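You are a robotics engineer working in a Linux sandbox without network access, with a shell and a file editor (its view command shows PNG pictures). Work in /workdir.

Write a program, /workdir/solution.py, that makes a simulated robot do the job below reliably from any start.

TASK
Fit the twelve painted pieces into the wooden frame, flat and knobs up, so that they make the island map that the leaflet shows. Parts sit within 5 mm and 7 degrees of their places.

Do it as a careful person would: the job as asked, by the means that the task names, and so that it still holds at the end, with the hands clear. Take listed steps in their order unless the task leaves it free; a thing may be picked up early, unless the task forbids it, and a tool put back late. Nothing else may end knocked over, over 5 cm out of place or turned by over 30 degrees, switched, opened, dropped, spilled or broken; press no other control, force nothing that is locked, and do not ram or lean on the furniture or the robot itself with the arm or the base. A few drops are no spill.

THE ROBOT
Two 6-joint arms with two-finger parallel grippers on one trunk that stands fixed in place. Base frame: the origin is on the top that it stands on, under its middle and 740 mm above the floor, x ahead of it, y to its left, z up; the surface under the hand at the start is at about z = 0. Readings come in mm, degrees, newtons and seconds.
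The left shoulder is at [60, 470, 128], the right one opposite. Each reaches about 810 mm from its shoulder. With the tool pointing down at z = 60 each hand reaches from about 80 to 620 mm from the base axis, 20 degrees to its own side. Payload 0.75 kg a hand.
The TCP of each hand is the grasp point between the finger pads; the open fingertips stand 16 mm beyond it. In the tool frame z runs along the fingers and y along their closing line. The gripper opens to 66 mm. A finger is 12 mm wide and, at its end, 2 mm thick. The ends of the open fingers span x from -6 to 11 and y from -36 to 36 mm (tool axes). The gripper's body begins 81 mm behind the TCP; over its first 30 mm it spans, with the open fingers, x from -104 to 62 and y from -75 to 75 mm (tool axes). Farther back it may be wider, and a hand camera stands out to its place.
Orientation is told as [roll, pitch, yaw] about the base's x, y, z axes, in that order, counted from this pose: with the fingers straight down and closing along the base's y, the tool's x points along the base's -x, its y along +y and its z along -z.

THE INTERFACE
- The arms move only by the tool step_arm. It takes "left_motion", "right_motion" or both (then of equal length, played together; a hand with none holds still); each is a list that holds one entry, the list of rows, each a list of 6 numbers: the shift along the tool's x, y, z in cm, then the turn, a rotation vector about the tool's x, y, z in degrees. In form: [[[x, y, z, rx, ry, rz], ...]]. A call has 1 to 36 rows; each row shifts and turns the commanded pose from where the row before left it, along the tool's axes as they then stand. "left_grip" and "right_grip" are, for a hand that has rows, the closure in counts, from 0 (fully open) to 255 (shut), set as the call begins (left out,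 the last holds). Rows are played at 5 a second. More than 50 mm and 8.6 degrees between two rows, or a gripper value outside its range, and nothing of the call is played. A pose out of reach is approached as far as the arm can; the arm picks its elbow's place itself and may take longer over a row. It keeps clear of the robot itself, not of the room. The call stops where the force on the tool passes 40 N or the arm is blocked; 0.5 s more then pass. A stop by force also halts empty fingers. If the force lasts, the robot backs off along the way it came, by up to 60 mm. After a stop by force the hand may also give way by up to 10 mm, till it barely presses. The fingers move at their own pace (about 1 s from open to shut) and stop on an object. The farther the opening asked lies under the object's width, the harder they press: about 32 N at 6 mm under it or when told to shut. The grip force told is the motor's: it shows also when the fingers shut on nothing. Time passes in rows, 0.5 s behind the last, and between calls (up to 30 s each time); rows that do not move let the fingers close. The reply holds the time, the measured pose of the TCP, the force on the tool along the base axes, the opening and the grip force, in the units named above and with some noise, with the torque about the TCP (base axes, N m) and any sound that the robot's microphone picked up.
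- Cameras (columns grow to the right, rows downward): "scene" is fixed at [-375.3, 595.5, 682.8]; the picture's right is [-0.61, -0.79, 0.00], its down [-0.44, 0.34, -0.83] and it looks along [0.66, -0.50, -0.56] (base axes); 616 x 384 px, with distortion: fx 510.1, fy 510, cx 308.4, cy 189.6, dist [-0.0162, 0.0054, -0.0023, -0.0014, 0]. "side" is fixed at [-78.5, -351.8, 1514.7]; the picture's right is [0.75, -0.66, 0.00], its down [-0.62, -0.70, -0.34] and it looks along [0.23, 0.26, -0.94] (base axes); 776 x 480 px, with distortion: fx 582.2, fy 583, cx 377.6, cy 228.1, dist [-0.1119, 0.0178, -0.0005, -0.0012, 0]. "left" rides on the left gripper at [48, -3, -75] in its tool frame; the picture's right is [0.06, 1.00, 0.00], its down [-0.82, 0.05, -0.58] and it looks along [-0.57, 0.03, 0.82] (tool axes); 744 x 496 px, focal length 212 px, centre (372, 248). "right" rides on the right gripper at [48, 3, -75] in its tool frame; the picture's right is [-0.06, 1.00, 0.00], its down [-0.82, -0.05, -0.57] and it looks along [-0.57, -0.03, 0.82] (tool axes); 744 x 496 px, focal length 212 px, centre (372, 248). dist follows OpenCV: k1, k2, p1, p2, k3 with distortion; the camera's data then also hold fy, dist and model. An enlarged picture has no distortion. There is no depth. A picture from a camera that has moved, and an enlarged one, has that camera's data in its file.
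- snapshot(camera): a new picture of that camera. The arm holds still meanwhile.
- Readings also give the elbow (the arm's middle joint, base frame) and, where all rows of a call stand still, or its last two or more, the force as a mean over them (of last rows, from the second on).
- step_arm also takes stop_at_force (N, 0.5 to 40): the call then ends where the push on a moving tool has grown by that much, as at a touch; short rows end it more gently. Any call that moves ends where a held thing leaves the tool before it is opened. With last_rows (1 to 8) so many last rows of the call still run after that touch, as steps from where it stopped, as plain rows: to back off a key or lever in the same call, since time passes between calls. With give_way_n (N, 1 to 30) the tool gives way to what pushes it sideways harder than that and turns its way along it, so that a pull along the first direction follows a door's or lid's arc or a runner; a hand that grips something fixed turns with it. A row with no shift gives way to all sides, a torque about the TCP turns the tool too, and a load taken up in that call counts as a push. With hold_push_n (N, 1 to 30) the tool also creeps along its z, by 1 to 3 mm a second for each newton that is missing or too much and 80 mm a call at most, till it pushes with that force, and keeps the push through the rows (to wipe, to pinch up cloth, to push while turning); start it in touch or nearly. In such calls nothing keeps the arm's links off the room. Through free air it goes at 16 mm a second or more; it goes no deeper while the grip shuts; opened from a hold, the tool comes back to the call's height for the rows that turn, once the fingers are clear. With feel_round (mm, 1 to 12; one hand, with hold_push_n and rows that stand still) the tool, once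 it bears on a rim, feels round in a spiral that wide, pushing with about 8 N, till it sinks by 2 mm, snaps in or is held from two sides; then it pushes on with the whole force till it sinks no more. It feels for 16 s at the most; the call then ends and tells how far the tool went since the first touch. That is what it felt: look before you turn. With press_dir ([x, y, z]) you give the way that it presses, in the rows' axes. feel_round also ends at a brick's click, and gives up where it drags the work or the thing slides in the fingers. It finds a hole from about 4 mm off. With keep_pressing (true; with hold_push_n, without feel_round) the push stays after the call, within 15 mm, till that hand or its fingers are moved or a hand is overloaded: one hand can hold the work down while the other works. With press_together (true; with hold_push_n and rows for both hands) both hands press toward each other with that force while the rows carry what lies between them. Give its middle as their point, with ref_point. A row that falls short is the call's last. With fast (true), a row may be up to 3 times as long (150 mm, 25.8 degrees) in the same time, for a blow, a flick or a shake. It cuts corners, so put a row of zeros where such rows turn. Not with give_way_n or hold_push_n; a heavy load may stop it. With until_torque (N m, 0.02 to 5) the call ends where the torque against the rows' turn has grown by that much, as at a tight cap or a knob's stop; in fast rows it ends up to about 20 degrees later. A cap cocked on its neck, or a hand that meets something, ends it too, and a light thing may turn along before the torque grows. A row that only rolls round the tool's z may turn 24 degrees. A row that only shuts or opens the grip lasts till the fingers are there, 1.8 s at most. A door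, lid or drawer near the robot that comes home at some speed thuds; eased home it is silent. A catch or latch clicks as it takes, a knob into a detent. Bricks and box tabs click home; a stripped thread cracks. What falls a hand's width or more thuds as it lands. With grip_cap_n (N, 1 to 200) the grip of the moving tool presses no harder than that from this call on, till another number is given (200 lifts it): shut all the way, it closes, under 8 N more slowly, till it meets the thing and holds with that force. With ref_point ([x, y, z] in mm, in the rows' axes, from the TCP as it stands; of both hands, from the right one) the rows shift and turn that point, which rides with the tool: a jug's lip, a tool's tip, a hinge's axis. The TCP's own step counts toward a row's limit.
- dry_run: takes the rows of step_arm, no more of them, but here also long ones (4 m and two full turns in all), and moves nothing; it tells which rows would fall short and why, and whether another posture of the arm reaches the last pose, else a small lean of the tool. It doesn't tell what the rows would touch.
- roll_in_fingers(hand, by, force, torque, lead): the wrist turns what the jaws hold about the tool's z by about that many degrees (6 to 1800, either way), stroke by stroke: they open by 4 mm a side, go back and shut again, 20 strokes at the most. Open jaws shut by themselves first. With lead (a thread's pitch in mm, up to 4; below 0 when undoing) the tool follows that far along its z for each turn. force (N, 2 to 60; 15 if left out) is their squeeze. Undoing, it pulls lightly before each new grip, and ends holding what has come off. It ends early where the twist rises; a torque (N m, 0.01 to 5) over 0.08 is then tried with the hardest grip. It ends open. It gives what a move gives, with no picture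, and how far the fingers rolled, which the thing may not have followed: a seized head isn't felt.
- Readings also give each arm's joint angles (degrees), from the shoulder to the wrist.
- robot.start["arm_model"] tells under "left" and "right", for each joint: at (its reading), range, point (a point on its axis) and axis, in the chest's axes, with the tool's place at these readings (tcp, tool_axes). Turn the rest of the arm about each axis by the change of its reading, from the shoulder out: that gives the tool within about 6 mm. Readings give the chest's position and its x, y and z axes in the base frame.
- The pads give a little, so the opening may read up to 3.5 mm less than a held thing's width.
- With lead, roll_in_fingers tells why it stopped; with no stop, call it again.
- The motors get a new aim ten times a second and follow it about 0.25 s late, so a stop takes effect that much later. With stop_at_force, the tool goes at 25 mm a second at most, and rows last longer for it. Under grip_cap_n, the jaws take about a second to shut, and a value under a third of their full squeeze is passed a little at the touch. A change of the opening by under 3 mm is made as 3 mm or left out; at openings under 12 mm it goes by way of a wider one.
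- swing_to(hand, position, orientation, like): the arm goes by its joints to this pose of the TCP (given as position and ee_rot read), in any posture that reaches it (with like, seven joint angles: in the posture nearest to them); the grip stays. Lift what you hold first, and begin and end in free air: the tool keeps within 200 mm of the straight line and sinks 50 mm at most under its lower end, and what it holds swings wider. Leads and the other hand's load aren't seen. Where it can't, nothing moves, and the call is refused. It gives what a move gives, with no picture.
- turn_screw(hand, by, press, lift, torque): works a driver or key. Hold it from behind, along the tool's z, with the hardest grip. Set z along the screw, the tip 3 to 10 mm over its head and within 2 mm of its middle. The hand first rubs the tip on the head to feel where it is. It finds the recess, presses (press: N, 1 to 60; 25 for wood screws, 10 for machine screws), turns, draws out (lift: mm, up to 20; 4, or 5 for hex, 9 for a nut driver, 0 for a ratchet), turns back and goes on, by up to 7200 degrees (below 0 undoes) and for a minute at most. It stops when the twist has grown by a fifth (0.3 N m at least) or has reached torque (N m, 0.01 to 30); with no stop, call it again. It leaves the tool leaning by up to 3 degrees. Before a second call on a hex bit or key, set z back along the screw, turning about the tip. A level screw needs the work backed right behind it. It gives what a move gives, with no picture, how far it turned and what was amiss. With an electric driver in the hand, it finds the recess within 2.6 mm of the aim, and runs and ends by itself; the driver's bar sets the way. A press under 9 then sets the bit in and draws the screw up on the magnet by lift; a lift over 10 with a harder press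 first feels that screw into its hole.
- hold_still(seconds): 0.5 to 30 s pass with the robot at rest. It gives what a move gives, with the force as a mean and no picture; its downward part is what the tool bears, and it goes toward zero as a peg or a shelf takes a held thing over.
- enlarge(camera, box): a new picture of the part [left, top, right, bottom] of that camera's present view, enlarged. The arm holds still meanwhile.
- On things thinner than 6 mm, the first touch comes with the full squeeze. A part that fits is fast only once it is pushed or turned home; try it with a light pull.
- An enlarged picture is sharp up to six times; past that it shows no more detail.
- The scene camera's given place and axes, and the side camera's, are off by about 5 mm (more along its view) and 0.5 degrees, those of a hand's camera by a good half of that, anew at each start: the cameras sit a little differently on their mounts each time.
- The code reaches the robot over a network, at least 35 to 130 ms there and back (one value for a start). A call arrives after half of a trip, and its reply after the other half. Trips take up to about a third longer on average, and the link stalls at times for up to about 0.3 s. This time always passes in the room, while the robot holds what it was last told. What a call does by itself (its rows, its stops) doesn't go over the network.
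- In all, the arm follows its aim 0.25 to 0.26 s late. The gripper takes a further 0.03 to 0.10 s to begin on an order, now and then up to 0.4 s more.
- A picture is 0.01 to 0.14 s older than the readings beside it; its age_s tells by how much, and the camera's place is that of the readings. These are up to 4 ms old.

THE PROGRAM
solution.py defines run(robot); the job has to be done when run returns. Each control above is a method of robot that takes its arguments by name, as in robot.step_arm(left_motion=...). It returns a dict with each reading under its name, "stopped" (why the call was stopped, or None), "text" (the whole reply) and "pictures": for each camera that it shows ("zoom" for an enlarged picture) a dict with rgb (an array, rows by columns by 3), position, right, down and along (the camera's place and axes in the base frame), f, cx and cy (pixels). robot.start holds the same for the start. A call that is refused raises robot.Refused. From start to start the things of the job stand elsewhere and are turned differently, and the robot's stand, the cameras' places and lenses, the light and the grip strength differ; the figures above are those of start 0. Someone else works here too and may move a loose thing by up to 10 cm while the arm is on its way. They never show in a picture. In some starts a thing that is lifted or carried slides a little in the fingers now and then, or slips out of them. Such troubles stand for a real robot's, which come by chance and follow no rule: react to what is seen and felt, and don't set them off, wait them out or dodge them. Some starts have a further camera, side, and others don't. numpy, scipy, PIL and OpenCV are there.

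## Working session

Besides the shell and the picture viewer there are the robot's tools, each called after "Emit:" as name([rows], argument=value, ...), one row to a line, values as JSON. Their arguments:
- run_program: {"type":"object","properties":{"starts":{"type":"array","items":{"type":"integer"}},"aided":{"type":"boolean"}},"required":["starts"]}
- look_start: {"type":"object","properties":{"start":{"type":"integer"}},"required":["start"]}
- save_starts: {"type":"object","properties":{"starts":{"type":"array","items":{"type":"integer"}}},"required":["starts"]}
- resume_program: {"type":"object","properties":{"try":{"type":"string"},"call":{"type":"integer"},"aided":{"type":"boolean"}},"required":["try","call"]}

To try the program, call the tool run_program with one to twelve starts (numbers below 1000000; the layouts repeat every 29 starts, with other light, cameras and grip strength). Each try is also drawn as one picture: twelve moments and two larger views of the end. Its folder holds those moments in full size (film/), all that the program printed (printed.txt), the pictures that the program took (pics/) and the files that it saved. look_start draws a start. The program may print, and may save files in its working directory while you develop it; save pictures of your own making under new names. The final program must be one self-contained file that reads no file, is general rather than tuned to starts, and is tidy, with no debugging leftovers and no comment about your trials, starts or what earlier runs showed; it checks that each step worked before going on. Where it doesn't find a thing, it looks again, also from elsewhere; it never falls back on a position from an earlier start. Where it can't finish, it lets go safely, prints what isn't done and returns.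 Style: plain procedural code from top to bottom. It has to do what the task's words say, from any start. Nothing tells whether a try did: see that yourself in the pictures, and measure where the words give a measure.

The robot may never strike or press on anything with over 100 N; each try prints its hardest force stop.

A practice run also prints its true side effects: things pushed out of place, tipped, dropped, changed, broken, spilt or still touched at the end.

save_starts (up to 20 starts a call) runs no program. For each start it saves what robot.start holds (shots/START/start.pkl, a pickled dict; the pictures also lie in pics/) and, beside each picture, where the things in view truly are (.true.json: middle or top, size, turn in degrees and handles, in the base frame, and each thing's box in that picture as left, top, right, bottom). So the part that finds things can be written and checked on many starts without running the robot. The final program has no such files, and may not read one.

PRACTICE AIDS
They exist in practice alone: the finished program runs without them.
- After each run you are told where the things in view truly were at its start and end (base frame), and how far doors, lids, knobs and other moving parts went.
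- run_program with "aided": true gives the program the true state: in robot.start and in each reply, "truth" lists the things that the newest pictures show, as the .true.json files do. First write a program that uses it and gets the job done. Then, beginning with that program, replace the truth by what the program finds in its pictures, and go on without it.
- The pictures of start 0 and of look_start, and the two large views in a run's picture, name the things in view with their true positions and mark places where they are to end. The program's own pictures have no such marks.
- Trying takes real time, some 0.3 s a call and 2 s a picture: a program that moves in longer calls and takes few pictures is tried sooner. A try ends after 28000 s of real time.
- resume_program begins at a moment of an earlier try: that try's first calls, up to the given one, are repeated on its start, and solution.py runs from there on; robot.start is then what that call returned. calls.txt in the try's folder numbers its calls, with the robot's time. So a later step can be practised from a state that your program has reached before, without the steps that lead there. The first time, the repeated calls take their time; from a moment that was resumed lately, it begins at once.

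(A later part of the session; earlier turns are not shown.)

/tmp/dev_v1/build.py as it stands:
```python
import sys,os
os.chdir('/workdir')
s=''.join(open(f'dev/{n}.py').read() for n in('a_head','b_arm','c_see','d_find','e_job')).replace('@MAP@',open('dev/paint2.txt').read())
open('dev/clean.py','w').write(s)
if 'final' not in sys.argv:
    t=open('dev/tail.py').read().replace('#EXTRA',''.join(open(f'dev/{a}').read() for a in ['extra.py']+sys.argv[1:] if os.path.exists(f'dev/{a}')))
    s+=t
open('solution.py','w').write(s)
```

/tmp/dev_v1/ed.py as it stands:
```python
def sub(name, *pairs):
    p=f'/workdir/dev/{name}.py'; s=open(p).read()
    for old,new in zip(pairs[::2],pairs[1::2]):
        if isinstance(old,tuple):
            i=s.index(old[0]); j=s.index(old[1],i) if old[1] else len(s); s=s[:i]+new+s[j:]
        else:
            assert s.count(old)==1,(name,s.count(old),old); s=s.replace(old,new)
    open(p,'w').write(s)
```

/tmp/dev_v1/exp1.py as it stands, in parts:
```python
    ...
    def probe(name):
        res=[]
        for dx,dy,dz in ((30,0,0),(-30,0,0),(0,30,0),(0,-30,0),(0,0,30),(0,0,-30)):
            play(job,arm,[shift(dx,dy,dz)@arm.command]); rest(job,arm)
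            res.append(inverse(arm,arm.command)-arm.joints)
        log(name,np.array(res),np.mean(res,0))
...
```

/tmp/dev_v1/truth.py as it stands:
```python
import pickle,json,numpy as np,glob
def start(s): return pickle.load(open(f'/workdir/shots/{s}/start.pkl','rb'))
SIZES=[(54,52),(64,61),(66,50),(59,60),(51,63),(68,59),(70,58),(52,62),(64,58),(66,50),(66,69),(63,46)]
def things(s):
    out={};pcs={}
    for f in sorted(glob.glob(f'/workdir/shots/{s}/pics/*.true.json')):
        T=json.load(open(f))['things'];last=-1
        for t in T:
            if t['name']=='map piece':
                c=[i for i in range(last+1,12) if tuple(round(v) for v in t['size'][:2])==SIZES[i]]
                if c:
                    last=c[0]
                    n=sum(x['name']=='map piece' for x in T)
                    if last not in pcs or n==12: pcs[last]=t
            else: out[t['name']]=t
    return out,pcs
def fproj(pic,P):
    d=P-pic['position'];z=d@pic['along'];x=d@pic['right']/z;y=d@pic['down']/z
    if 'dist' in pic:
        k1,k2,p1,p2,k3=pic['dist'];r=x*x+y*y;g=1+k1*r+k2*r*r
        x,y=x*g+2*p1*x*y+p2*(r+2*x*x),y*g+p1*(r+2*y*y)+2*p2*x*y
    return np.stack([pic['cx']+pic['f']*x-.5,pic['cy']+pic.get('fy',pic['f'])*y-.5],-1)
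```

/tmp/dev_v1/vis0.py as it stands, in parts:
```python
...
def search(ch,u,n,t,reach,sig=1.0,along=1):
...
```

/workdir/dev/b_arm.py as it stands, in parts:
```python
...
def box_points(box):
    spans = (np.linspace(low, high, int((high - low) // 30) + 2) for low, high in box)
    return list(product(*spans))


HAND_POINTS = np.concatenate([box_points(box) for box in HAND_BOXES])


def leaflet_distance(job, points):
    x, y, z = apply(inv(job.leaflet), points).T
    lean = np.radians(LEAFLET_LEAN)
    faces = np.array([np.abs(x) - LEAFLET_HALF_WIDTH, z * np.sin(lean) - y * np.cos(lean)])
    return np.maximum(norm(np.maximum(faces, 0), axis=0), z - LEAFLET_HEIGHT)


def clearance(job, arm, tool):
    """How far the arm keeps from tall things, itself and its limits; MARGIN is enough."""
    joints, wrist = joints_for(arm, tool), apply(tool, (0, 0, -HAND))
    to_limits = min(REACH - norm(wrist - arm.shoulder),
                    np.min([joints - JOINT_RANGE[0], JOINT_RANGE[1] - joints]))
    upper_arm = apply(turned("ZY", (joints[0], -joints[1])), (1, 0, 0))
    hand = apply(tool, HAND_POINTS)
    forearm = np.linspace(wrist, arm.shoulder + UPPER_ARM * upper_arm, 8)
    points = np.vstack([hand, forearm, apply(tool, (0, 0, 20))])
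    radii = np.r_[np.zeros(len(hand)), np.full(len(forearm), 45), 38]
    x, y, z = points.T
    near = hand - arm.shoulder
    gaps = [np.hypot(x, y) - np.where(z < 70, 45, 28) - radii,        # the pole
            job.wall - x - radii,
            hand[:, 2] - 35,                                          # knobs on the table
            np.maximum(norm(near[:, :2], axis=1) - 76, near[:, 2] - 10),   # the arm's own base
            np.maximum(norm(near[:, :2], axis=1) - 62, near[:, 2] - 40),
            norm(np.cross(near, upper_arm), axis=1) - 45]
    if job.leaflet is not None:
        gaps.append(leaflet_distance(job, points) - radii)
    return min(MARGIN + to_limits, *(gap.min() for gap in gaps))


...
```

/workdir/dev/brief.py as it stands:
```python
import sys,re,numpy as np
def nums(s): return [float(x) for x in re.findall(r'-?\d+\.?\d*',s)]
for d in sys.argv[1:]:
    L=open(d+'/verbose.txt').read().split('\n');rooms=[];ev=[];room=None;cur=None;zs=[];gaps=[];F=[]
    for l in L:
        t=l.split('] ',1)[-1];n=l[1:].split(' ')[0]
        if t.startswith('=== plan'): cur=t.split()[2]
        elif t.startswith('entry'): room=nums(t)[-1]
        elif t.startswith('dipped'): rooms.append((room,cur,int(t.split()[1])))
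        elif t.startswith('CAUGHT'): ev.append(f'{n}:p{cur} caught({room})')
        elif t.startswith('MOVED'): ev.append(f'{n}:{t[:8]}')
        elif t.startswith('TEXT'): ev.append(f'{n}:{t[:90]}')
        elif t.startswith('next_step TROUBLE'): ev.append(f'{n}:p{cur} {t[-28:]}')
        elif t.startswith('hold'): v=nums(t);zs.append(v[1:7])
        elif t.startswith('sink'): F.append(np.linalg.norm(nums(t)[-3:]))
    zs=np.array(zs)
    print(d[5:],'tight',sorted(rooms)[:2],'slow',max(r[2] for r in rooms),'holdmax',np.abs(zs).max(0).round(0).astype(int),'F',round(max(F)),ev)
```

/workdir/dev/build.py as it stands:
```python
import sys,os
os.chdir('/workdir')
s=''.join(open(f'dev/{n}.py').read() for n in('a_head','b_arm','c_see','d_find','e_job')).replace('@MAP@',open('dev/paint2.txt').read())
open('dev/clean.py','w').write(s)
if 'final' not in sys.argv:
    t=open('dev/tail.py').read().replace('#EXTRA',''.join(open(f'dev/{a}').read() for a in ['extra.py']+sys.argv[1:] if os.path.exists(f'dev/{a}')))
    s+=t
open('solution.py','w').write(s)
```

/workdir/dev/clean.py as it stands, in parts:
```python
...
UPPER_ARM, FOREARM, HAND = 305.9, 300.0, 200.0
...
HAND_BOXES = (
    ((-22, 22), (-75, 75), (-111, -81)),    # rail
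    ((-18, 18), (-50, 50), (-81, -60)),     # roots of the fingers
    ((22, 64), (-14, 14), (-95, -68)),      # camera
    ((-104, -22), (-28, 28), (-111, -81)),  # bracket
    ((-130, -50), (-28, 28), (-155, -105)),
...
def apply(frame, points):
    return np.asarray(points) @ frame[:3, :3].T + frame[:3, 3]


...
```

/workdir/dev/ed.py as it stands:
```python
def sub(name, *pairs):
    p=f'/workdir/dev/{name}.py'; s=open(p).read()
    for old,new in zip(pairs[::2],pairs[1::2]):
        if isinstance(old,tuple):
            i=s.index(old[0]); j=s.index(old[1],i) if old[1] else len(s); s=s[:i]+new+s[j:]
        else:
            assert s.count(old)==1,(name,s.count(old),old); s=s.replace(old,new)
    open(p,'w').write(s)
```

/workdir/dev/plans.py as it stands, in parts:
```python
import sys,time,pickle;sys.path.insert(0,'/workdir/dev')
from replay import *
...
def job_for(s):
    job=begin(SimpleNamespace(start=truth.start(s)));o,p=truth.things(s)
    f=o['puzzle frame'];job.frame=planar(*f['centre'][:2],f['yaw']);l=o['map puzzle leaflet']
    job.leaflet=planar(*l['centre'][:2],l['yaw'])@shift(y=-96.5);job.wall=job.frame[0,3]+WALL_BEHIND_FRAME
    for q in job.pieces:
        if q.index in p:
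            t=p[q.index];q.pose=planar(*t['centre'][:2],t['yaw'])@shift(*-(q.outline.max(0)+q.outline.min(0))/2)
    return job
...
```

Emit:
run_program(starts=[82,84,38,46,42,41,35,45,40,49])

```text
start 82: the program ran to its end; ended at 834 s after 938 calls; force stops 0; side effects: none; picture: runs/026_start82/film.png
truly, at the start (base frame, mm): map piece middle [402.0, -208.0, 14.0], turned -124.0 degrees; map piece middle [282.0, 333.0, 14.0], turned 111.0 degrees; map piece middle [189.0, -467.0, 14.0], turned 76.0 degrees; map piece middle [392.0, 203.0, 14.0], turned -16.0 degrees; map piece middle [515.0, -297.0, 14.0], turned -32.0 degrees; map piece middle [266.0, 477.0, 14.0], turned 170.0 degrees; map piece middle [213.0, 188.0, 14.0], turned 82.0 degrees; map piece middle [487.0, -415.0, 14.0], turned -48.0 degrees; map piece middle [149.0, -135.0, 14.0], turned -89.0 degrees; map piece middle [561.0, 332.0, 14.0], turned -121.0 degrees; map piece middle [411.0, 313.0, 14.0], turned -111.0 degrees; map piece middle [236.0, -240.0, 14.0], turned 173.0 degrees; puzzle frame middle [357.0, -10.0, 12.0], turned -90.0 degrees; map puzzle leaflet middle [604.0, 25.0, 133.0], turned -90.0 degrees
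truly, at the end (base frame, mm): map piece middle [413.0, 71.0, 30.0], turned -90.0 degrees; map piece middle [408.0, 23.0, 30.0], turned -90.0 degrees; map piece middle [414.0, -28.0, 30.0], turned -90.0 degrees; map piece middle [408.0, -88.0, 30.0], turned -90.0 degrees; map piece middle [357.0, 73.0, 30.0], turned -90.0 degrees; map piece middle [350.0, 18.0, 30.0], turned -90.0 degrees; map piece middle [373.0, -42.0, 30.0], turned -90.0 degrees; map piece middle [352.0, -92.0, 30.0], turned -90.0 degrees; map piece middle [305.0, 66.0, 30.0], turned -90.0 degrees; map piece middle [301.0, 4.0, 30.0], turned -90.0 degrees; map piece middle [310.0, -41.0, 30.0], turned -90.0 degrees; map piece middle [299.0, -86.0, 30.0], turned -90.0 degrees; model tree middle [337.0, 788.0, 22.0], turned -90.0 degrees; model tree middle [277.0, 788.0, 22.0], turned -90.0 degrees; model tree middle [397.0, 788.0, 22.0], turned -90.0 degrees; model tree middle [457.0, 788.0, 22.0], turned -90.0 degrees
All twelve pieces lie in place.

start 84: the program ran to its end; ended at 867 s after 976 calls; force stops 0; side effects: none; picture: runs/026_start84/film.png
truly, at the start (base frame, mm): map piece middle [238.0, -477.0, 14.0], turned -176.0 degrees; map piece middle [100.0, 343.0, 14.0], turned -60.0 degrees; map piece middle [21.0, -274.0, 14.0], turned -72.0 degrees; map piece middle [193.0, 157.0, 14.0], turned -4.0 degrees; map piece middle [378.0, -368.0, 14.0], turned -54.0 degrees; map piece middle [245.0, 342.0, 14.0], turned 158.0 degrees; map piece middle [231.0, 240.0, 14.0], turned 1.0 degrees; map piece middle [388.0, -504.0, 14.0], turned -6.0 degrees; map piece middle [165.0, -335.0, 14.0], turned -67.0 degrees; map piece middle [406.0, 378.0,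 14.0], turned -6.0 degrees; map piece middle [64.0, 230.0, 14.0], turned -156.0 degrees; map piece middle [260.0, -289.0, 14.0], turned 155.0 degrees; map puzzle leaflet middle [430.0, 24.0, 133.0], turned -88.0 degrees; puzzle frame middle [207.0, -60.0, 12.0], turned -90.0 degrees
truly, at the end (base frame, mm): map piece middle [263.0, 21.0, 30.0], turned -90.0 degrees; map piece middle [258.0, -27.0, 30.0], turned -90.0 degrees; map piece middle [264.0, -79.0, 30.0], turned -90.0 degrees; map piece middle [258.0, -138.0, 30.0], turned -90.0 degrees; map piece middle [208.0, 23.0, 30.0], turned -90.0 degrees; map piece middle [201.0, -32.0, 30.0], turned -90.0 degrees; map piece middle [223.0, -93.0, 30.0], turned -90.0 degrees; map piece middle [202.0, -141.0, 30.0], turned -90.0 degrees; map piece middle [156.0, 17.0, 30.0], turned -90.0 degrees; map piece middle [151.0, -45.0, 30.0], turned -90.0 degrees; map piece middle [162.0, -89.0, 30.0], turned -90.0 degrees; map piece middle [149.0, -136.0, 30.0], turned -90.0 degrees; model tree middle [307.0, 738.0, 22.0], turned -90.0 degrees; model tree middle [247.0, 738.0, 22.0], turned -90.0 degrees; model tree middle [187.0, 738.0, 22.0], turned -90.0 degrees; model tree middle [127.0, 738.0, 22.0], turned -90.0 degrees
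Trouble: piece 4 of row 1 does not lie flat at its place
All twelve pieces lie in place.

start 38: the program ran to its end; ended at 888 s after 943 calls; force stops 0; side effects: none; picture: runs/026_start38/film.png
truly, at the start (base frame, mm): map piece middle [382.0, -395.0, 14.0], turned -51.0 degrees; map piece middle [113.0, 270.0, 14.0], turned -154.0 degrees; map piece middle [101.0, -341.0, 14.0], turned 104.0 degrees; map piece middle [456.0, 181.0, 14.0], turned -155.0 degrees; map piece middle [118.0, -128.0, 14.0], turned -60.0 degrees; map piece middle [379.0, 405.0, 14.0], turned -152.0 degrees; map piece middle [247.0, 170.0, 14.0], turned -28.0 degrees; map piece middle [521.0, -476.0, 14.0], turned 77.0 degrees; map piece middle [332.0, -278.0, 14.0], turned 166.0 degrees; map piece middle [544.0, 385.0, 14.0], turned -116.0 degrees; map piece middle [371.0, 299.0, 14.0], turned -99.0 degrees; map piece middle [238.0, -414.0, 14.0], turned -61.0 degrees; puzzle frame middle [357.0, -60.0, 12.0], turned -90.0 degrees; map puzzle leaflet middle [601.0, -95.0, 133.0], turned -95.0 degrees
truly, at the end (base frame, mm): map piece middle [413.0, 21.0, 30.0], turned -90.0 degrees; map piece middle [408.0, -27.0, 30.0], turned -90.0 degrees; map piece middle [414.0, -79.0, 30.0], turned -90.0 degrees; map piece middle [408.0, -137.0, 30.0], turned -90.0 degrees; map piece middle [358.0, 23.0, 30.0], turned -90.0 degrees; map piece middle [351.0, -32.0, 30.0], turned -90.0 degrees; map piece middle [372.0, -92.0, 30.0], turned -90.0 degrees; map piece middle [352.0, -141.0, 30.0], turned -90.0 degrees; map piece middle [305.0, 17.0, 30.0], turned -90.0 degrees; map piece middle [301.0, -45.0, 30.0], turned -90.0 degrees; map piece middle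 [311.0, -91.0, 30.0], turned -90.0 degrees; map piece middle [300.0, -137.0, 30.0], turned -90.0 degrees; model tree middle [337.0, 738.0, 22.0], turned -90.0 degrees; model tree middle [277.0, 738.0, 22.0], turned -90.0 degrees; model tree middle [397.0, 738.0, 22.0], turned -90.0 degrees; model tree middle [457.0, 738.0, 22.0], turned -90.0 degrees
All twelve pieces lie in place.

start 46: the program ran to its end; ended at 977 s after 1013 calls; force stops 0; side effects: none; picture: runs/026_start46/film.png
truly, at the start (base frame, mm): map piece middle [324.0, -530.0, 14.0], turned -61.0 degrees; map piece middle [564.0, 299.0, 14.0], turned -7.0 degrees; map piece middle [192.0, -477.0, 14.0], turned -155.0 degrees; map piece middle [408.0, 188.0, 14.0], turned -2.0 degrees; map piece middle [506.0, -414.0, 14.0], turned -56.0 degrees; map piece middle [193.0, 472.0, 14.0], turned -92.0 degrees; map piece middle [87.0, 78.0, 14.0], turned -166.0 degrees; map piece middle [376.0, -248.0, 14.0], turned -6.0 degrees; map piece middle [73.0, -126.0, 14.0], turned 14.0 degrees; map piece middle [358.0, 462.0, 14.0], turned 114.0 degrees; map piece middle [306.0, 259.0, 14.0], turned 102.0 degrees; map piece middle [94.0, -225.0, 14.0], turned 162.0 degrees; puzzle frame middle [307.0, -10.0, 12.0], turned -90.0 degrees; map puzzle leaflet middle [565.0, -106.0, 133.0], turned -87.0 degrees
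truly, at the end (base frame, mm): map piece middle [361.0, 72.0, 30.0], turned -90.0 degrees; map piece middle [357.0, 23.0, 30.0], turned -90.0 degrees; map piece middle [364.0, -28.0, 30.0], turned -90.0 degrees; map piece middle [359.0, -86.0, 30.0], turned -90.0 degrees; map piece middle [82.0, -12.0, 14.0], turned 120.0 degrees; map piece middle [193.0, 472.0, 14.0], turned -92.0 degrees; map piece middle [87.0, 78.0, 14.0], turned -166.0 degrees; map piece middle [376.0, -248.0, 14.0], turned -6.0 degrees; map piece middle [73.0, -126.0, 14.0], turned 14.0 degrees; map piece middle [358.0, 462.0, 14.0], turned 114.0 degrees; map piece middle [306.0, 259.0, 14.0], turned 102.0 degrees; map piece middle [94.0, -225.0, 14.0], turned 162.0 degrees; model tree middle [347.0, 788.0, 22.0], turned -90.0 degrees; model tree middle [407.0, 788.0, 22.0], turned -90.0 degrees; map puzzle leaflet middle [565.0, -106.0, 133.0], turned -87.0 degrees
Trouble: the right arm fell short (out of reach)
Trouble: piece 1 of row 2 is not held by its knob
Trouble: neither hand gets piece 1 of row 2 to its place
Trouble: neither hand gets piece 1 of row 2 to its place
Trouble: neither hand gets piece 1 of row 2 to its place
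Trouble: neither hand gets piece 1 of row 2 to its place
Trouble: neither hand gets piece 1 of row 2 to its place
Trouble: neither hand gets piece 1 of row 2 to its place
Trouble: neither hand gets piece 1 of row 2 to its place
Trouble: neither hand gets piece 1 of row 2 to its place
Trouble: neither hand gets piece 1 of row 2 to its place
Trouble: neither hand gets piece 1 of row 2 to its place
Trouble: neither hand gets piece 1 of row 2 to its place
Trouble: neither hand gets piece 1 of row 2 to its place
Trouble: neither hand gets piece 1 of row 2 to its place
Trouble: neither hand gets piece 1 of row 2 to its place
Trouble: neither hand gets piece 1 of row 2 to its place
Trouble: neither hand gets piece 1 of row 2 to its place
Trouble: neither hand gets piece 1 of row 2 to its place
Trouble: neither hand gets piece 1 of row 2 to its place
Not fitted: piece 1 of row 2, piece 2 of row 2, piece 3 of row 2, piece 4 of row 2, piece 1 of row 3, piece 2 of row 3, piece 4 of row 3, piece 3 of row 3

start 42: the program ran to its end; ended at 913 s after 1031 calls; force stops 0; side effects: none; picture: runs/026_start42/film.png
truly, at the start (base frame, mm): map piece middle [204.0, -191.0, 14.0], turned 93.0 degrees; map piece middle [613.0, 255.0, 14.0], turned 114.0 degrees; map piece middle [193.0, -393.0, 14.0], turned 149.0 degrees; map piece middle [440.0, 185.0, 14.0], turned 60.0 degrees; map piece middle [189.0, -502.0, 14.0], turned 178.0 degrees; map piece middle [240.0, 315.0, 14.0], turned -75.0 degrees; map piece middle [203.0, 103.0, 14.0], turned -103.0 degrees; map piece middle [468.0, -422.0, 14.0], turned 129.0 degrees; map piece middle [439.0, -333.0, 14.0], turned 5.0 degrees; map piece middle [518.0, 425.0, 14.0], turned -150.0 degrees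; map piece middle [416.0, 293.0, 14.0], turned -103.0 degrees; map piece middle [409.0, -239.0, 14.0], turned 65.0 degrees; puzzle frame middle [357.0, -10.0, 12.0], turned -90.0 degrees; map puzzle leaflet middle [617.0, -81.0, 133.0], turned -94.0 degrees
truly, at the end (base frame, mm): map piece middle [413.0, 71.0, 30.0], turned -90.0 degrees; map piece middle [408.0, 23.0, 30.0], turned -90.0 degrees; map piece middle [414.0, -29.0, 30.0], turned -90.0 degrees; map piece middle [408.0, -88.0, 30.0], turned -90.0 degrees; map piece middle [358.0, 73.0, 30.0], turned -90.0 degrees; map piece middle [351.0, 17.0, 30.0], turned -90.0 degrees; map piece middle [373.0, -42.0, 30.0], turned -90.0 degrees; map piece middle [352.0, -92.0, 30.0], turned -90.0 degrees; map piece middle [305.0, 66.0, 30.0], turned -90.0 degrees; map piece middle [301.0, 5.0, 30.0], turned -90.0 degrees; map piece middle [310.0, -41.0, 30.0], turned -90.0 degrees; map piece middle [302.0, -87.0, 30.0], turned -90.0 degrees; model tree middle [277.0, 788.0, 22.0], turned -90.0 degrees; model tree middle [337.0, 788.0, 22.0], turned -90.0 degrees; model tree middle [397.0, 788.0, 22.0], turned -90.0 degrees; model tree middle [457.0, 788.0, 22.0], turned -90.0 degrees
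All twelve pieces lie in place.

start 41: the program ran to its end; ended at 804 s after 877 calls; force stops 0; side effects: none; picture: runs/026_start41/film.png
truly, at the start (base frame, mm): map piece middle [215.0, -145.0, 14.0], turned 150.0 degrees; map piece middle [233.0, 564.0, 14.0], turned 113.0 degrees; map piece middle [222.0, -389.0, 14.0], turned 11.0 degrees; map piece middle [346.0, 235.0, 14.0], turned 23.0 degrees; map piece middle [80.0, -122.0, 14.0], turned 109.0 degrees; map piece middle [56.0, 332.0, 14.0], turned 146.0 degrees; map piece middle [121.0, 181.0, 14.0], turned -13.0 degrees; map piece middle [517.0, -257.0, 14.0], turned 32.0 degrees; map piece middle [391.0, -397.0, 14.0], turned 119.0 degrees; map piece middle [473.0, 484.0, 14.0], turned 3.0 degrees; map piece middle [312.0, 422.0, 14.0], turned 77.0 degrees; map piece middle [168.0, -278.0, 14.0], turned -136.0 degrees; puzzle frame middle [307.0, 40.0, 12.0], turned -90.0 degrees; map puzzle leaflet middle [538.0, 86.0, 133.0], turned -86.0 degrees
truly, at the end (base frame, mm): map piece middle [363.0, 121.0, 30.0], turned -90.0 degrees; map piece middle [358.0, 72.0, 30.0], turned -90.0 degrees; map piece middle [364.0, 21.0, 30.0], turned -90.0 degrees; map piece middle [358.0, -38.0, 30.0], turned -90.0 degrees; map piece middle [308.0, 122.0, 30.0], turned -90.0 degrees; map piece middle [301.0, 68.0, 30.0], turned -90.0 degrees; map piece middle [321.0, 7.0, 30.0], turned -91.0 degrees; map piece middle [302.0, -42.0, 30.0], turned -90.0 degrees; map piece middle [255.0, 116.0, 30.0], turned -90.0 degrees; map piece middle [251.0, 55.0, 30.0], turned -90.0 degrees; map piece middle [262.0, 7.0, 30.0], turned -91.0 degrees; map piece middle [249.0, -37.0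, 30.0], turned -90.0 degrees; model tree middle [287.0, 838.0, 22.0], turned -90.0 degrees; model tree middle [347.0, 838.0, 22.0], turned -90.0 degrees; map puzzle leaflet middle [538.0, 86.0, 133.0], turned -86.0 degrees; model tree middle [227.0, 838.0, 22.0], turned -90.0 degrees
All twelve pieces lie in place.

start 35: the program ran to its end; ended at 865 s after 975 calls; force stops 0; side effects: none; picture: runs/026_start35/film.png
truly, at the start (base frame, mm): map piece middle [545.0, -292.0, 14.0], turned -42.0 degrees; map piece middle [98.0, 58.0, 14.0], turned 91.0 degrees; map piece middle [379.0, -340.0, 14.0], turned 132.0 degrees; map piece middle [445.0, 313.0, 14.0], turned -62.0 degrees; map piece middle [374.0, -211.0, 14.0], turned -19.0 degrees; map piece middle [197.0, 493.0, 14.0], turned 166.0 degrees; map piece middle [430.0, 204.0, 14.0], turned -98.0 degrees; map piece middle [380.0, -470.0, 14.0], turned 83.0 degrees; map piece middle [266.0, -407.0, 14.0], turned 91.0 degrees; map piece middle [262.0, 347.0, 14.0], turned 121.0 degrees; map piece middle [513.0, 470.0, 14.0], turned 126.0 degrees; map piece middle [185.0, -166.0, 14.0], turned -90.0 degrees; puzzle frame middle [357.0, -10.0, 12.0], turned -90.0 degrees; map puzzle leaflet middle [598.0, -5.0, 133.0], turned -88.0 degrees
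truly, at the end (base frame, mm): map piece middle [413.0, 70.0, 30.0], turned -90.0 degrees; map piece middle [408.0, 21.0, 30.0], turned -90.0 degrees; map piece middle [414.0, -31.0, 30.0], turned -90.0 degrees; map piece middle [408.0, -89.0, 30.0], turned -90.0 degrees; map piece middle [358.0, 72.0, 30.0], turned -90.0 degrees; map piece middle [351.0, 16.0, 30.0], turned -90.0 degrees; map piece middle [373.0, -45.0, 30.0], turned -90.0 degrees; map piece middle [352.0, -92.0, 30.0], turned -90.0 degrees; map piece middle [305.0, 65.0, 30.0], turned -90.0 degrees; map piece middle [301.0, 5.0, 30.0], turned -90.0 degrees; map piece middle [311.0, -41.0, 30.0], turned -90.0 degrees; map piece middle [299.0, -87.0, 30.0], turned -90.0 degrees; model tree middle [337.0, 788.0, 22.0], turned -90.0 degrees; model tree middle [277.0, 788.0, 22.0], turned -90.0 degrees; model tree middle [397.0, 788.0, 22.0], turned -90.0 degrees; model tree middle [457.0, 788.0, 22.0], turned -90.0 degrees
All twelve pieces lie in place.

start 45: the program ran to its end; ended at 907 s after 1014 calls; force stops 0; side effects: none; picture: runs/026_start45/film.png
truly, at the start (base frame, mm): map piece middle [235.0, -255.0, 14.0], turned 20.0 degrees; map piece middle [340.0, 321.0, 14.0], turned 152.0 degrees; map piece middle [248.0, -490.0, 14.0], turned 131.0 degrees; map piece middle [345.0, 150.0, 14.0], turned -7.0 degrees; map piece middle [356.0, -363.0, 14.0], turned -113.0 degrees; map piece middle [107.0, 338.0, 14.0], turned -163.0 degrees; map piece middle [206.0, 191.0, 14.0], turned -72.0 degrees; map piece middle [570.0, -350.0, 14.0], turned 159.0 degrees; map piece middle [264.0, -367.0, 14.0], turned -11.0 degrees; map piece middle [234.0, 410.0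, 14.0], turned 18.0 degrees; map piece middle [571.0, 265.0, 14.0], turned 4.0 degrees; map piece middle [322.0, -264.0, 14.0], turned -66.0 degrees; puzzle frame middle [307.0, -60.0, 12.0], turned -90.0 degrees; map puzzle leaflet middle [576.0, -60.0, 133.0], turned -90.0 degrees
truly, at the end (base frame, mm): map piece middle [363.0, 22.0, 30.0], turned -90.0 degrees; map piece middle [358.0, -27.0, 30.0], turned -90.0 degrees; map piece middle [364.0, -79.0, 30.0], turned -90.0 degrees; map piece middle [359.0, -137.0, 30.0], turned -90.0 degrees; map piece middle [308.0, 23.0, 30.0], turned -90.0 degrees; map piece middle [302.0, -31.0, 30.0], turned -90.0 degrees; map piece middle [322.0, -92.0, 30.0], turned -90.0 degrees; map piece middle [302.0, -141.0, 30.0], turned -90.0 degrees; map piece middle [256.0, 17.0, 30.0], turned -90.0 degrees; map piece middle [251.0, -43.0, 30.0], turned -90.0 degrees; map piece middle [261.0, -90.0, 30.0], turned -90.0 degrees; map piece middle [249.0, -137.0, 30.0], turned -90.0 degrees; model tree middle [287.0, 738.0, 22.0], turned -90.0 degrees; model tree middle [347.0, 738.0, 22.0], turned -90.0 degrees; model tree middle [227.0, 738.0, 22.0], turned -90.0 degrees; model tree middle [407.0, 738.0, 22.0], turned -90.0 degrees
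All twelve pieces lie in place.

start 40: the program ran to its end; ended at 803 s after 887 calls; force stops 0; side effects: none; picture: runs/026_start40/film.png
truly, at the start (base frame, mm): map piece middle [365.0, -297.0, 14.0], turned -36.0 degrees; map piece middle [251.0, 210.0, 14.0], turned -79.0 degrees; map piece middle [301.0, -533.0, 14.0], turned 64.0 degrees; map piece middle [279.0, 358.0, 14.0], turned 155.0 degrees; map piece middle [496.0, -351.0, 14.0], turned -54.0 degrees; map piece middle [110.0, 336.0, 14.0], turned 117.0 degrees; map piece middle [395.0, 285.0, 14.0], turned -60.0 degrees; map piece middle [401.0, -511.0, 14.0], turned -139.0 degrees; map piece middle [225.0, -318.0, 14.0], turned -98.0 degrees; map piece middle [133.0, 92.0, 14.0], turned 65.0 degrees; map piece middle [351.0, 172.0, 14.0], turned 80.0 degrees; map piece middle [137.0, -312.0, 14.0], turned -170.0 degrees; puzzle frame middle [307.0, -60.0, 12.0], turned -90.0 degrees; map puzzle leaflet middle [569.0, -63.0, 133.0], turned -89.0 degrees
truly, at the end (base frame, mm): map piece middle [363.0, 21.0, 30.0], turned -90.0 degrees; map piece middle [358.0, -27.0, 30.0], turned -90.0 degrees; map piece middle [364.0, -79.0, 30.0], turned -90.0 degrees; map piece middle [358.0, -136.0, 30.0], turned -90.0 degrees; map piece middle [308.0, 23.0, 30.0], turned -90.0 degrees; map piece middle [301.0, -32.0, 30.0], turned -90.0 degrees; map piece middle [323.0, -92.0, 30.0], turned -90.0 degrees; map piece middle [302.0, -141.0, 30.0], turned -90.0 degrees; map piece middle [255.0, 17.0, 30.0], turned -90.0 degrees; map piece middle [251.0, -44.0, 30.0], turned -90.0 degrees; map piece middle [262.0, -88.0, 30.0], turned -90.0 degrees; map piece middle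 [249.0, -137.0, 30.0], turned -90.0 degrees; model tree middle [287.0, 738.0, 22.0], turned -90.0 degrees; model tree middle [347.0, 738.0, 22.0], turned -90.0 degrees; model tree middle [407.0, 738.0, 22.0], turned -90.0 degrees; castle tower middle [317.0, 800.0, 21.0], turned -90.0 degrees
All twelve pieces lie in place.

start 49: the program ran to its end; ended at 842 s after 968 calls; force stops 0; side effects: none; picture: runs/026_start49/film.png
truly, at the start (base frame, mm): map piece middle [489.0, -536.0, 14.0], turned -24.0 degrees; map piece middle [220.0, 463.0, 14.0], turned 30.0 degrees; map piece middle [222.0, -327.0, 14.0], turned -113.0 degrees; map piece middle [407.0, 222.0, 14.0], turned 30.0 degrees; map piece middle [282.0, -220.0, 14.0], turned 45.0 degrees; map piece middle [146.0, 250.0, 14.0], turned 86.0 degrees; map piece middle [578.0, 318.0, 14.0], turned 155.0 degrees; map piece middle [431.0, -375.0, 14.0], turned 15.0 degrees; map piece middle [392.0, -211.0, 14.0], turned 148.0 degrees; map piece middle [250.0, 213.0, 14.0], turned 131.0 degrees; map piece middle [375.0, 428.0, 14.0], turned -75.0 degrees; map piece middle [522.0, -281.0, 14.0], turned -26.0 degrees; puzzle frame middle [357.0, -10.0, 12.0], turned -90.0 degrees; map puzzle leaflet middle [583.0, 41.0, 133.0], turned -93.0 degrees
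truly, at the end (base frame, mm): map piece middle [413.0, 70.0, 30.0], turned -90.0 degrees; map piece middle [408.0, 22.0, 30.0], turned -90.0 degrees; map piece middle [414.0, -30.0, 30.0], turned -90.0 degrees; map piece middle [408.0, -88.0, 30.0], turned -90.0 degrees; map piece middle [358.0, 72.0, 30.0], turned -90.0 degrees; map piece middle [351.0, 17.0, 30.0], turned -90.0 degrees; map piece middle [373.0, -42.0, 30.0], turned -90.0 degrees; map piece middle [352.0, -92.0, 30.0], turned -90.0 degrees; map piece middle [306.0, 66.0, 30.0], turned -90.0 degrees; map piece middle [301.0, 6.0, 30.0], turned -90.0 degrees; map piece middle [310.0, -39.0, 30.0], turned -90.0 degrees; map piece middle [300.0, -87.0, 30.0], turned -90.0 degrees; model tree middle [337.0, 788.0, 22.0], turned -90.0 degrees; model tree middle [277.0, 788.0, 22.0], turned -90.0 degrees; model tree middle [397.0, 788.0, 22.0], turned -90.0 degrees; model tree middle [457.0, 788.0, 22.0], turned -90.0 degrees
All twelve pieces lie in place.
```

```bash
cd /workdir && python3 dev/brief.py runs/026* | cut -c1-420; grep -c DRY runs/026*/verbose.txt
```

```text
026_start35 tight [(1.02, '10', 42), (1.32, '8', 15)] slow 42 holdmax [2 0 4 1 1 2] F 11 []
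026_start38 tight [(0.41, '10', 25), (0.92, '8', 22)] slow 25 holdmax [2 0 2 1 1 1] F 14 []
026_start40 tight [(0.92, '8', 15), (1.21, '6', 13)] slow 20 holdmax [2 1 2 1 2 1] F 9 []
026_start41 tight [(0.57, '10', 50), (0.72, '8', 19)] slow 50 holdmax [2 0 2 1 2 1] F 12 []
026_start42 tight [(0.42, '10', 40), (0.92, '8', 18)] slow 40 holdmax [2 1 2 2 8 4] F 14 []
026_start45 tight [(-0.09, '10', 13), (0.92, '8', 43)] slow 43 holdmax [1 0 2 1 1 1] F 12 []
026_start46 tight [(1.92, '3', 20), (2.52, '0', 13)] slow 20 holdmax [1 0 3 1 1 1] F 9 ['295:TEXT ["right hand out of reach, approached as far as the arm can: row 3 (row 3: the arm wo', '295:p2 rm fell short (out of reach)', '558:p4 ow 2 is not held by its knob', '586:p4 iece 1 of row 2 to its place', '611:p4 iece 1 of row 2 to its place', '636:p4 iece 1 of row 2 to its place', '661:p4 iece 1 of row 2 to its place', 
026_start49 tight [(0.85, '8', 15), (1.32, '10', 34)] slow 34 holdmax [2 0 3 1 2 1] F 9 []
026_start82 tight [(0.72, '8', 17), (0.91, '10', 11)] slow 26 holdmax [3 0 3 1 2 1] F 13 []
026_start84 tight [(0.52, '8', 13), (0.58, '10', 116)] slow 116 holdmax [2 0 6 3 1 1] F 10 ['365:p3 es not lie flat at its place']
runs/026_start35/verbose.txt:8
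runs/026_start38/verbose.txt:0
runs/026_start40/verbose.txt:0
runs/026_start41/verbose.txt:4
runs/026_start42/verbose.txt:12
runs/026_start45/verbose.txt:20
runs/026_start46/verbose.txt:12
runs/026_start49/verbose.txt:0
runs/026_start82/verbose.txt:0
runs/026_start84/verbose.txt:12
```

```bash
cd /workdir && f=runs/026_start46/verbose.txt; n=$(grep -n "next_step TROUBLE" $f | head -1 | cut -d: -f1); sed -n "$((n-16)),$((n+6))p" $f | cut -c1-330; echo ...; n=$(grep -n "next_step TROUBLE" $f | sed -n 2p | cut -d: -f1); sed -n "$((n-24)),$((n+8))p" $f | cut -c1-200; echo; f=runs/026_start84/verbose.txt; n=$(grep -n "next_step TROUBLE" $f | head -1 | cut -d: -f1); sed -n "$((n-14)),$((n+1))p" $f | cut -c1-200; grep -h "DRY\|=== plan" runs/026_start45/verbose.txt | cut -c1-150 | head -30
```

```text
[273 275s] settle True 6 0.35 [ 0.09  0.3   0.   -0.05 -0.12  0.05] 0.6
[276 277s] sink 3 0.76 [-2.8, 5.3, 3.2]
[282 280s] tray [307.03  -9.46  -0.12 -90.21   0.04]
[282 280s]   fit_piece 1 (array([356.14,  22.81,  15.93, -89.95,   0.47]), 550, 0.99)
[282 280s] lies_home 1 True [-0.37  0.58  0.09  0.26  0.5 ] packed [-1.2  0.9]
[282 280s] seats [(0, [-0.6, -1.1, 0.2]), (1, [-0.4, 0.5, 0.2])]
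[285 284s] DRY right hand would fall short: row 11 (row 11: the arm would meet the robot's body; short by 34.0 mm and 0.0 degrees; no clear posture reaches the last 
[286 284s] DRY right hand would fall short: row 20 (row 20: the arm would meet the robot's body; short by 35.0 mm and 0.0 degrees; no clear posture reaches the last 
[287 284s] DRY right hand would fall short: row 14 (row 14: the arm would meet the robot's body; short by 37.0 mm and 0.0 degrees; no clear posture reaches the last 
[288 284s] DRY right hand would fall short: row 23 (row 23: the arm would meet the robot's body; short by 35.0 mm and 0.0 degrees; no clear posture reaches the last 
[289 284s] === plan 2 right (120, -24) bend 0 [ 150. -100.    0. -120.    0.]
[294 286s]   fit_piece 2 (array([ 192.32, -481.86,    0.94, -155.28,    0.11]), 116, 1.0)
[294 286s] fit_loose 2 [ 192.32 -481.86    0.94 -155.28    0.11]
[294 286s] paint marks 276 116
[295 287s] TEXT ["right hand out of reach, approached as far as the arm can: row 3 (row 3: the arm would meet the robot's body; short by 10.0 mm and 0.0 degrees)", "right joints allow a turn about the tool's z of: [160.0, -180.0]"]
[295 287s] pick TROUBLE the right arm fell short (out of reach)
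[295 287s] next_step TROUBLE the right arm fell short (out of reach)
[295 287s] ATTEMPT FAILED
[304 291s] match_frame 0.81 [306.  -9.   0. -90.   0.]
[304 291s] sight_frame (array([306.86, -10.61,  -0.17, -90.15,   0.29]), 1475, 0.9) [0.17 0.08 0.28 0.23 0.1  0.06]
[310 295s] cands 1
[311 296s]   fit_piece 2 (array([ 192.02, -481.74,    0.9 , -155.25,    0.01]), 386, 0.98)
[311 296s] fit_loose 2 [ 192.02 -481.74    0.9  -155.25    0.01]
...
[498 406s] settle False 6 0.35 [ 0.63 -0.53  0.   -0.29 -0.41  0.05] 2.0
[502 408s] sink 4 0.83 [0.5, 0.7, 3.9]
[508 411s] tray [307.62  -9.9   -0.02 -89.7    0.05]
[508 411s]   fit_piece 3 (array([361.04, -89.21,  15.99, -90.16,   0.3 ]), 408, 1.0)
[508 411s] lies_home 3 True [-0.84  0.75  0.07 -0.46  0.33] packed [0.9 0.9]
[508 411s] seats [(0, [-0.1, -0.2, 0.0]), (1, [-1.2, 0.0, -0.0]), (2, [-1.3, 0.2, -0.2]), (3, [-0.9, 0.7, -0.4])]
[509 415s] === plan 4 right (-10, 0) bend 0 [150. -20.   0. 120.   0.]
[514 418s]   fit_piece 4 (array([ 504.99, -412.46,   -0.67,  -56.39,    0.3 ]), 163, 0.98)
[514 418s] fit_loose 4 [ 504.99 -412.46   -0.67  -56.39    0.3 ]
[514 418s] paint marks 224 166
[517 419s] settle True 2 1.0 [-0.01  0.19  0.    0.08  0.04  0.04] -0.86
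[520 420s] sink 3 -2.12 [-5.2, -1.0, 0.7]
[525 423s]   fit_piece 4 (array([ 507.07, -411.04,   61.96,  -56.3 ,    0.17]), 191, 1.0)
[525 423s] hold 10.9 [ 0.09  0.06 -1.85  0.12  0.05 -0.07]
[530 429s]   fit_piece 4 (array([148.75, -18.78,  61.85, 120.09,   0.19]), 192, 1.0)
[530 429s] hold 10.9 [ 0.18  0.04 -1.85  0.16 -0.16 -0.03]
[532 430s] settle True 1 1.5 [-0.01  1.16  0.    0.32  0.17 -0.2 ] 1.68
[536 432s] sink 4 1.63 [-0.8, -6.4, 5.5]
[542 435s] === plan 4 left (160, 0) bend 75 None
[547 439s]   fit_piece 4 (array([149.58, -20.29,  -1.09, 120.52,   0.09]), 384, 0.98)
[547 439s] fit_loose 4 [149.58 -20.29  -1.09 120.52   0.09]
[551 440s] settle True 3 1.0 [-0.37 -0.45  0.    0.1   0.16  0.39] 1.86
[553 441s] sink 2 0.56 [-1.0, 1.6, 2.2]
[558 443s] pick TROUBLE piece 1 of row 2 is not held by its knob
[558 443s] next_step TROUBLE piece 1 of row 2 is not held by its knob
[558 443s] ATTEMPT FAILED
[563 446s] match_frame 0.83 [309.  -9.   0. -90.   0.]
[563 447s] sight_frame (array([307.81,  -9.82,  -0.18, -89.77,   0.35]), 1479, 0.9) [0.16 0.08 0.27 0.23 0.1  0.06]
[567 449s] cands 2
[568 450s]   fit_piece 4 (array([ 81.35, -14.95,  -1.46, 119.59,   0.08]), 343, 0.99)
[568 450s] fit_loose 4 [ 81.35 -14.95  -1.46 119.59   0.08]
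[573 453s] tray [307.76  -9.86   0.13 -89.76   0.11]
[573 453s]   fit_piece 0 (array([362.8 ,  73.77,  16.81, -89.95,   0.32]), 266, 0.97)

[349 321s] entry [-0.8 -5.   0.   0.   0. ] 1.72
[350 322s] sink 1 0.43 [-1.3, -2.5, 2.0]
[353 324s]   fit_piece 3 (array([ 252.03, -138.1 ,   21.32,  -89.63,    0.74]), 448, 0.99)
[353 324s] hold 11.9 [-1.36 -0.   -0.27  0.25 -0.12 -0.07]
[353 324s] tray [204.81 -59.1   -0.05 -89.49   0.12]
[353 324s] piece in tray [-0.94 -5.77  5.21 -0.14  0.85]
[353 324s] dipped 13
[355 325s] settle True 2 0.35 [-0.14 -0.26  0.    0.21 -0.57  0.18] 2.98
[359 327s] sink 4 1.48 [-1.4, -2.9, 9.9]
[365 330s] tray [204.75 -58.29   0.04 -89.74   0.28]
[365 330s]   fit_piece 3 (array([ 261.63, -135.92,   20.22,  -89.46,    8.31]), 394, 1.0)
[365 330s] lies_home 3 False [-2.45  4.2   4.15  0.27  8.52] packed [0.9 0.9]
[365 330s] seats [(0, [-0.5, 0.9, 0.1]), (1, [-1.5, 0.4, 0.3]), (2, [-2.3, 1.0, 0.2])]
[365 330s] fit_in TROUBLE piece 4 of row 1 does not lie flat at its place
[365 330s] next_step TROUBLE piece 4 of row 1 does not lie flat at its place
[365 330s] ATTEMPT FAILED
[146 206s] === plan 0 right (150, 12) bend 52 None
[197 241s] === plan 1 left (-90, 0) bend 23 [150.  20.   0. -30.   0.]
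[228 261s] === plan 1 right (130, 12) bend 69 None
[274 288s] === plan 2 right (90, 0) bend 66 None
[330 327s] === plan 3 left (-60, 0) bend 0 [130.   0.   0.  30.   0.]
[360 343s] === plan 3 right (20, 0) bend 82 None
[416 377s] === plan 4 right (160, 12) bend 61 None
[460 408s] DRY left hand would fall short: row 18 (row 18: the arm would meet the robot's body; short by 16.0 mm and 0.0 degrees; no clear posture rea
[461 408s] DRY left hand would fall short: row 30 (row 30: the arm would meet the robot's body; short by 16.0 mm and 0.0 degrees; no clear posture rea
[462 408s] DRY left hand would fall short: row 21 (row 21: the arm would meet the robot's body; short by 17.0 mm and 0.0 degrees; no clear posture rea
[463 408s] DRY left hand would fall short: row 33 (row 33: the arm would meet the robot's body; short by 16.0 mm and 0.0 degrees; no clear posture rea
[464 409s] DRY left hand would fall short: row 12 (row 12: the arm would meet the robot's body; short by 33.0 mm and 0.0 degrees; no clear posture rea
[465 409s] DRY left hand would fall short: row 17 (row 17: the arm would meet the robot's body; short by 31.0 mm and 0.0 degrees; no clear posture rea
[466 409s] DRY left hand would fall short: row 15 (row 15: the arm would meet the robot's body; short by 32.0 mm and 0.0 degrees; no clear posture rea
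[467 409s] DRY left hand would fall short: row 20 (row 20: the arm would meet the robot's body; short by 34.0 mm and 1.0 degrees; no clear posture rea
[468 409s] DRY left hand would fall short: row 17 (row 17: the arm would meet the robot's body; short by 7.0 mm and 0.0 degrees; no clear posture reac
[469 409s] DRY left hand would fall short: row 28 (row 28: the arm would meet the robot's body; short by 5.0 mm and 0.0 degrees; no clear posture reac
[470 409s] DRY left hand would fall short: row 20 (row 20: the arm would meet the robot's body; short by 11.0 mm and 0.0 degrees; no clear posture rea
[471 410s] DRY left hand would fall short: row 31 (row 31: the arm would meet the robot's body; short by 5.0 mm and 0.0 degrees; no clear posture reac
[472 410s] DRY left hand would fall short: row 12 (row 12: the arm would meet the robot's body; short by 14.0 mm and 0.0 degrees; no clear posture rea
[473 410s] DRY left hand would fall short: row 17 (row 17: the arm would meet the robot's body; short by 13.0 mm and 0.0 degrees; no clear posture rea
[474 410s] DRY left hand would fall short: row 15 (row 15: the arm would meet the robot's body; short by 15.0 mm and 0.0 degrees; no clear posture rea
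[475 410s] DRY left hand would fall short: row 20 (row 20: the arm would meet the robot's body; short by 17.0 mm and 0.0 degrees; no clear posture rea
[476 410s] DRY left hand would fall short: row 12 (row 12: the arm would meet the robot's body; short by 30.0 mm and 0.0 degrees; no clear posture rea
[477 410s] DRY left hand would fall short: row 16 (row 16: the arm would meet the robot's body; short by 27.0 mm and 0.0 degrees; no clear posture rea
[478 411s] DRY left hand would fall short: row 15 (row 15: the arm would meet the robot's body; short by 28.0 mm and 0.0 degrees; no clear posture rea
[479 411s] DRY left hand would fall short: row 19 (row 19: the arm would meet the robot's body; short by 28.0 mm and 0.0 degrees; no clear posture rea
[480 411s] === plan 5 left (120, -12) bend 39 [ 150.   20.    0. -120.    0.]
[514 429s] === plan 5 right (-170, 0) bend 65 None
[567 466s] === plan 6 left (-10, 0) bend 0 [130.   0.   0. -30.   0.]
```

```bash
cd /workdir && cat > /tmp/e9.py <<'EOF'
import sys; sys.path.insert(0,'/workdir/dev')
from ed import sub
sub('b_arm', ('HAND_POINTS = ', 'def leaflet_distance'), '''HAND_POINTS = np.concatenate([box_points(box) for box in HAND_BOXES])
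FINGER_POINTS = np.array(list(product((-6, 11), (-36, 36), (-30, 16))))
GRIPPER_POINTS = np.r_[FINGER_POINTS, box_points(HAND_BOXES[0])]


''',
('    hand = apply(tool, HAND_POINTS)', '    if job.leaflet is not None'), '''    hand = apply(tool, HAND_POINTS)
    forearm = np.linspace(wrist, arm.shoulder + UPPER_ARM * upper_arm, 8)
    load = apply(tool, [(0, 0, 20)] * 2)
    points = np.vstack([hand, apply(tool, FINGER_POINTS), forearm, load])
    radii = np.r_[np.zeros(len(hand) + len(FINGER_POINTS)), np.full(8, 45), [38 * bool(arm.piece)] * 2]
    x, y, z = points.T
    near, gripper = hand - arm.shoulder, apply(tool, GRIPPER_POINTS) - arm.shoulder
    gaps = [np.hypot(x, y) - np.where(z < 70, 45, 28) - radii,        # the pole
            job.wall - x - radii,
            hand[:, 2] - 35,                                          # knobs on the table
            np.maximum(norm(near[:, :2], axis=1) - 70, near[:, 2] - 40),   # the arm's own base
            np.maximum(norm(gripper[:, :2], axis=1) - 100, gripper[:, 2] - 40),
            norm(np.cross(near, upper_arm), axis=1) - 45]
''')
EOF
python3 /tmp/e9.py; python3 dev/build.py
cat > /tmp/c5.py <<'EOF'
import sys;sys.path.insert(0,'/workdir/dev')
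from plans import *
job=job_for(24);arm=job.arms[1]
def first(o):
    m=re.search(r'short: row (\d+)',o[5]); return '+' if not m else 'abcdefg'[min(6,o[4]-int(m.group(1)))]
out=pickle.load(open('runs/024_start53/probe.pkl','rb'))
def parts(tool):
    g=apply(tool,FINGER_POINTS)-arm.shoulder; r=apply(tool,box_points(HAND_BOXES[0]))-arm.shoulder
    return norm(g[:,:2],axis=1).min(),norm(r[:,:2],axis=1).min()
X=np.array([(*parts(o[6]),first(o)=='+') for o in out])
for f in range(100,126,2): print(f,[int(((X[:,0]>f)&(X[:,1]>r)&(X[:,2]==0)).sum()) for r in range(104,128,3)],[int((~((X[:,0]>f)&(X[:,1]>r))&(X[:,2]==1)).sum()) for r in range(104,128,3)])
print(X[:,2].sum())
EOF
python3 /tmp/c5.py
```

```text
100 [97, 90, 79, 72, 58, 53, 46, 42] [0, 0, 0, 1, 2, 6, 11, 17]
102 [87, 80, 75, 68, 54, 49, 42, 38] [0, 0, 0, 1, 2, 6, 11, 17]
104 [71, 64, 61, 56, 42, 37, 30, 26] [2, 2, 2, 3, 4, 8, 13, 19]
106 [55, 48, 46, 41, 33, 28, 21, 18] [3, 3, 3, 4, 5, 9, 14, 19]
108 [41, 34, 32, 27, 23, 22, 15, 12] [5, 5, 5, 6, 7, 11, 16, 21]
110 [33, 26, 24, 19, 15, 14, 9, 7] [9, 9, 9, 10, 11, 15, 20, 24]
112 [22, 15, 13, 10, 7, 6, 4, 2] [17, 17, 17, 18, 19, 23, 27, 31]
114 [21, 14, 12, 9, 6, 5, 3, 2] [26, 26, 26, 27, 28, 32, 36, 39]
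116 [17, 10, 8, 5, 2, 2, 1, 1] [34, 34, 34, 35, 36, 39, 42, 44]
118 [14, 9, 7, 4, 1, 1, 0, 0] [45, 45, 45, 46, 47, 50, 53, 55]
120 [8, 7, 5, 4, 1, 1, 0, 0] [49, 49, 49, 50, 51, 54, 57, 59]
122 [7, 6, 4, 3, 0, 0, 0, 0] [63, 63, 63, 64, 65, 68, 70, 72]
124 [5, 5, 3, 3, 0, 0, 0, 0] [68, 68, 68, 68, 69, 72, 74, 76]
123.0
```

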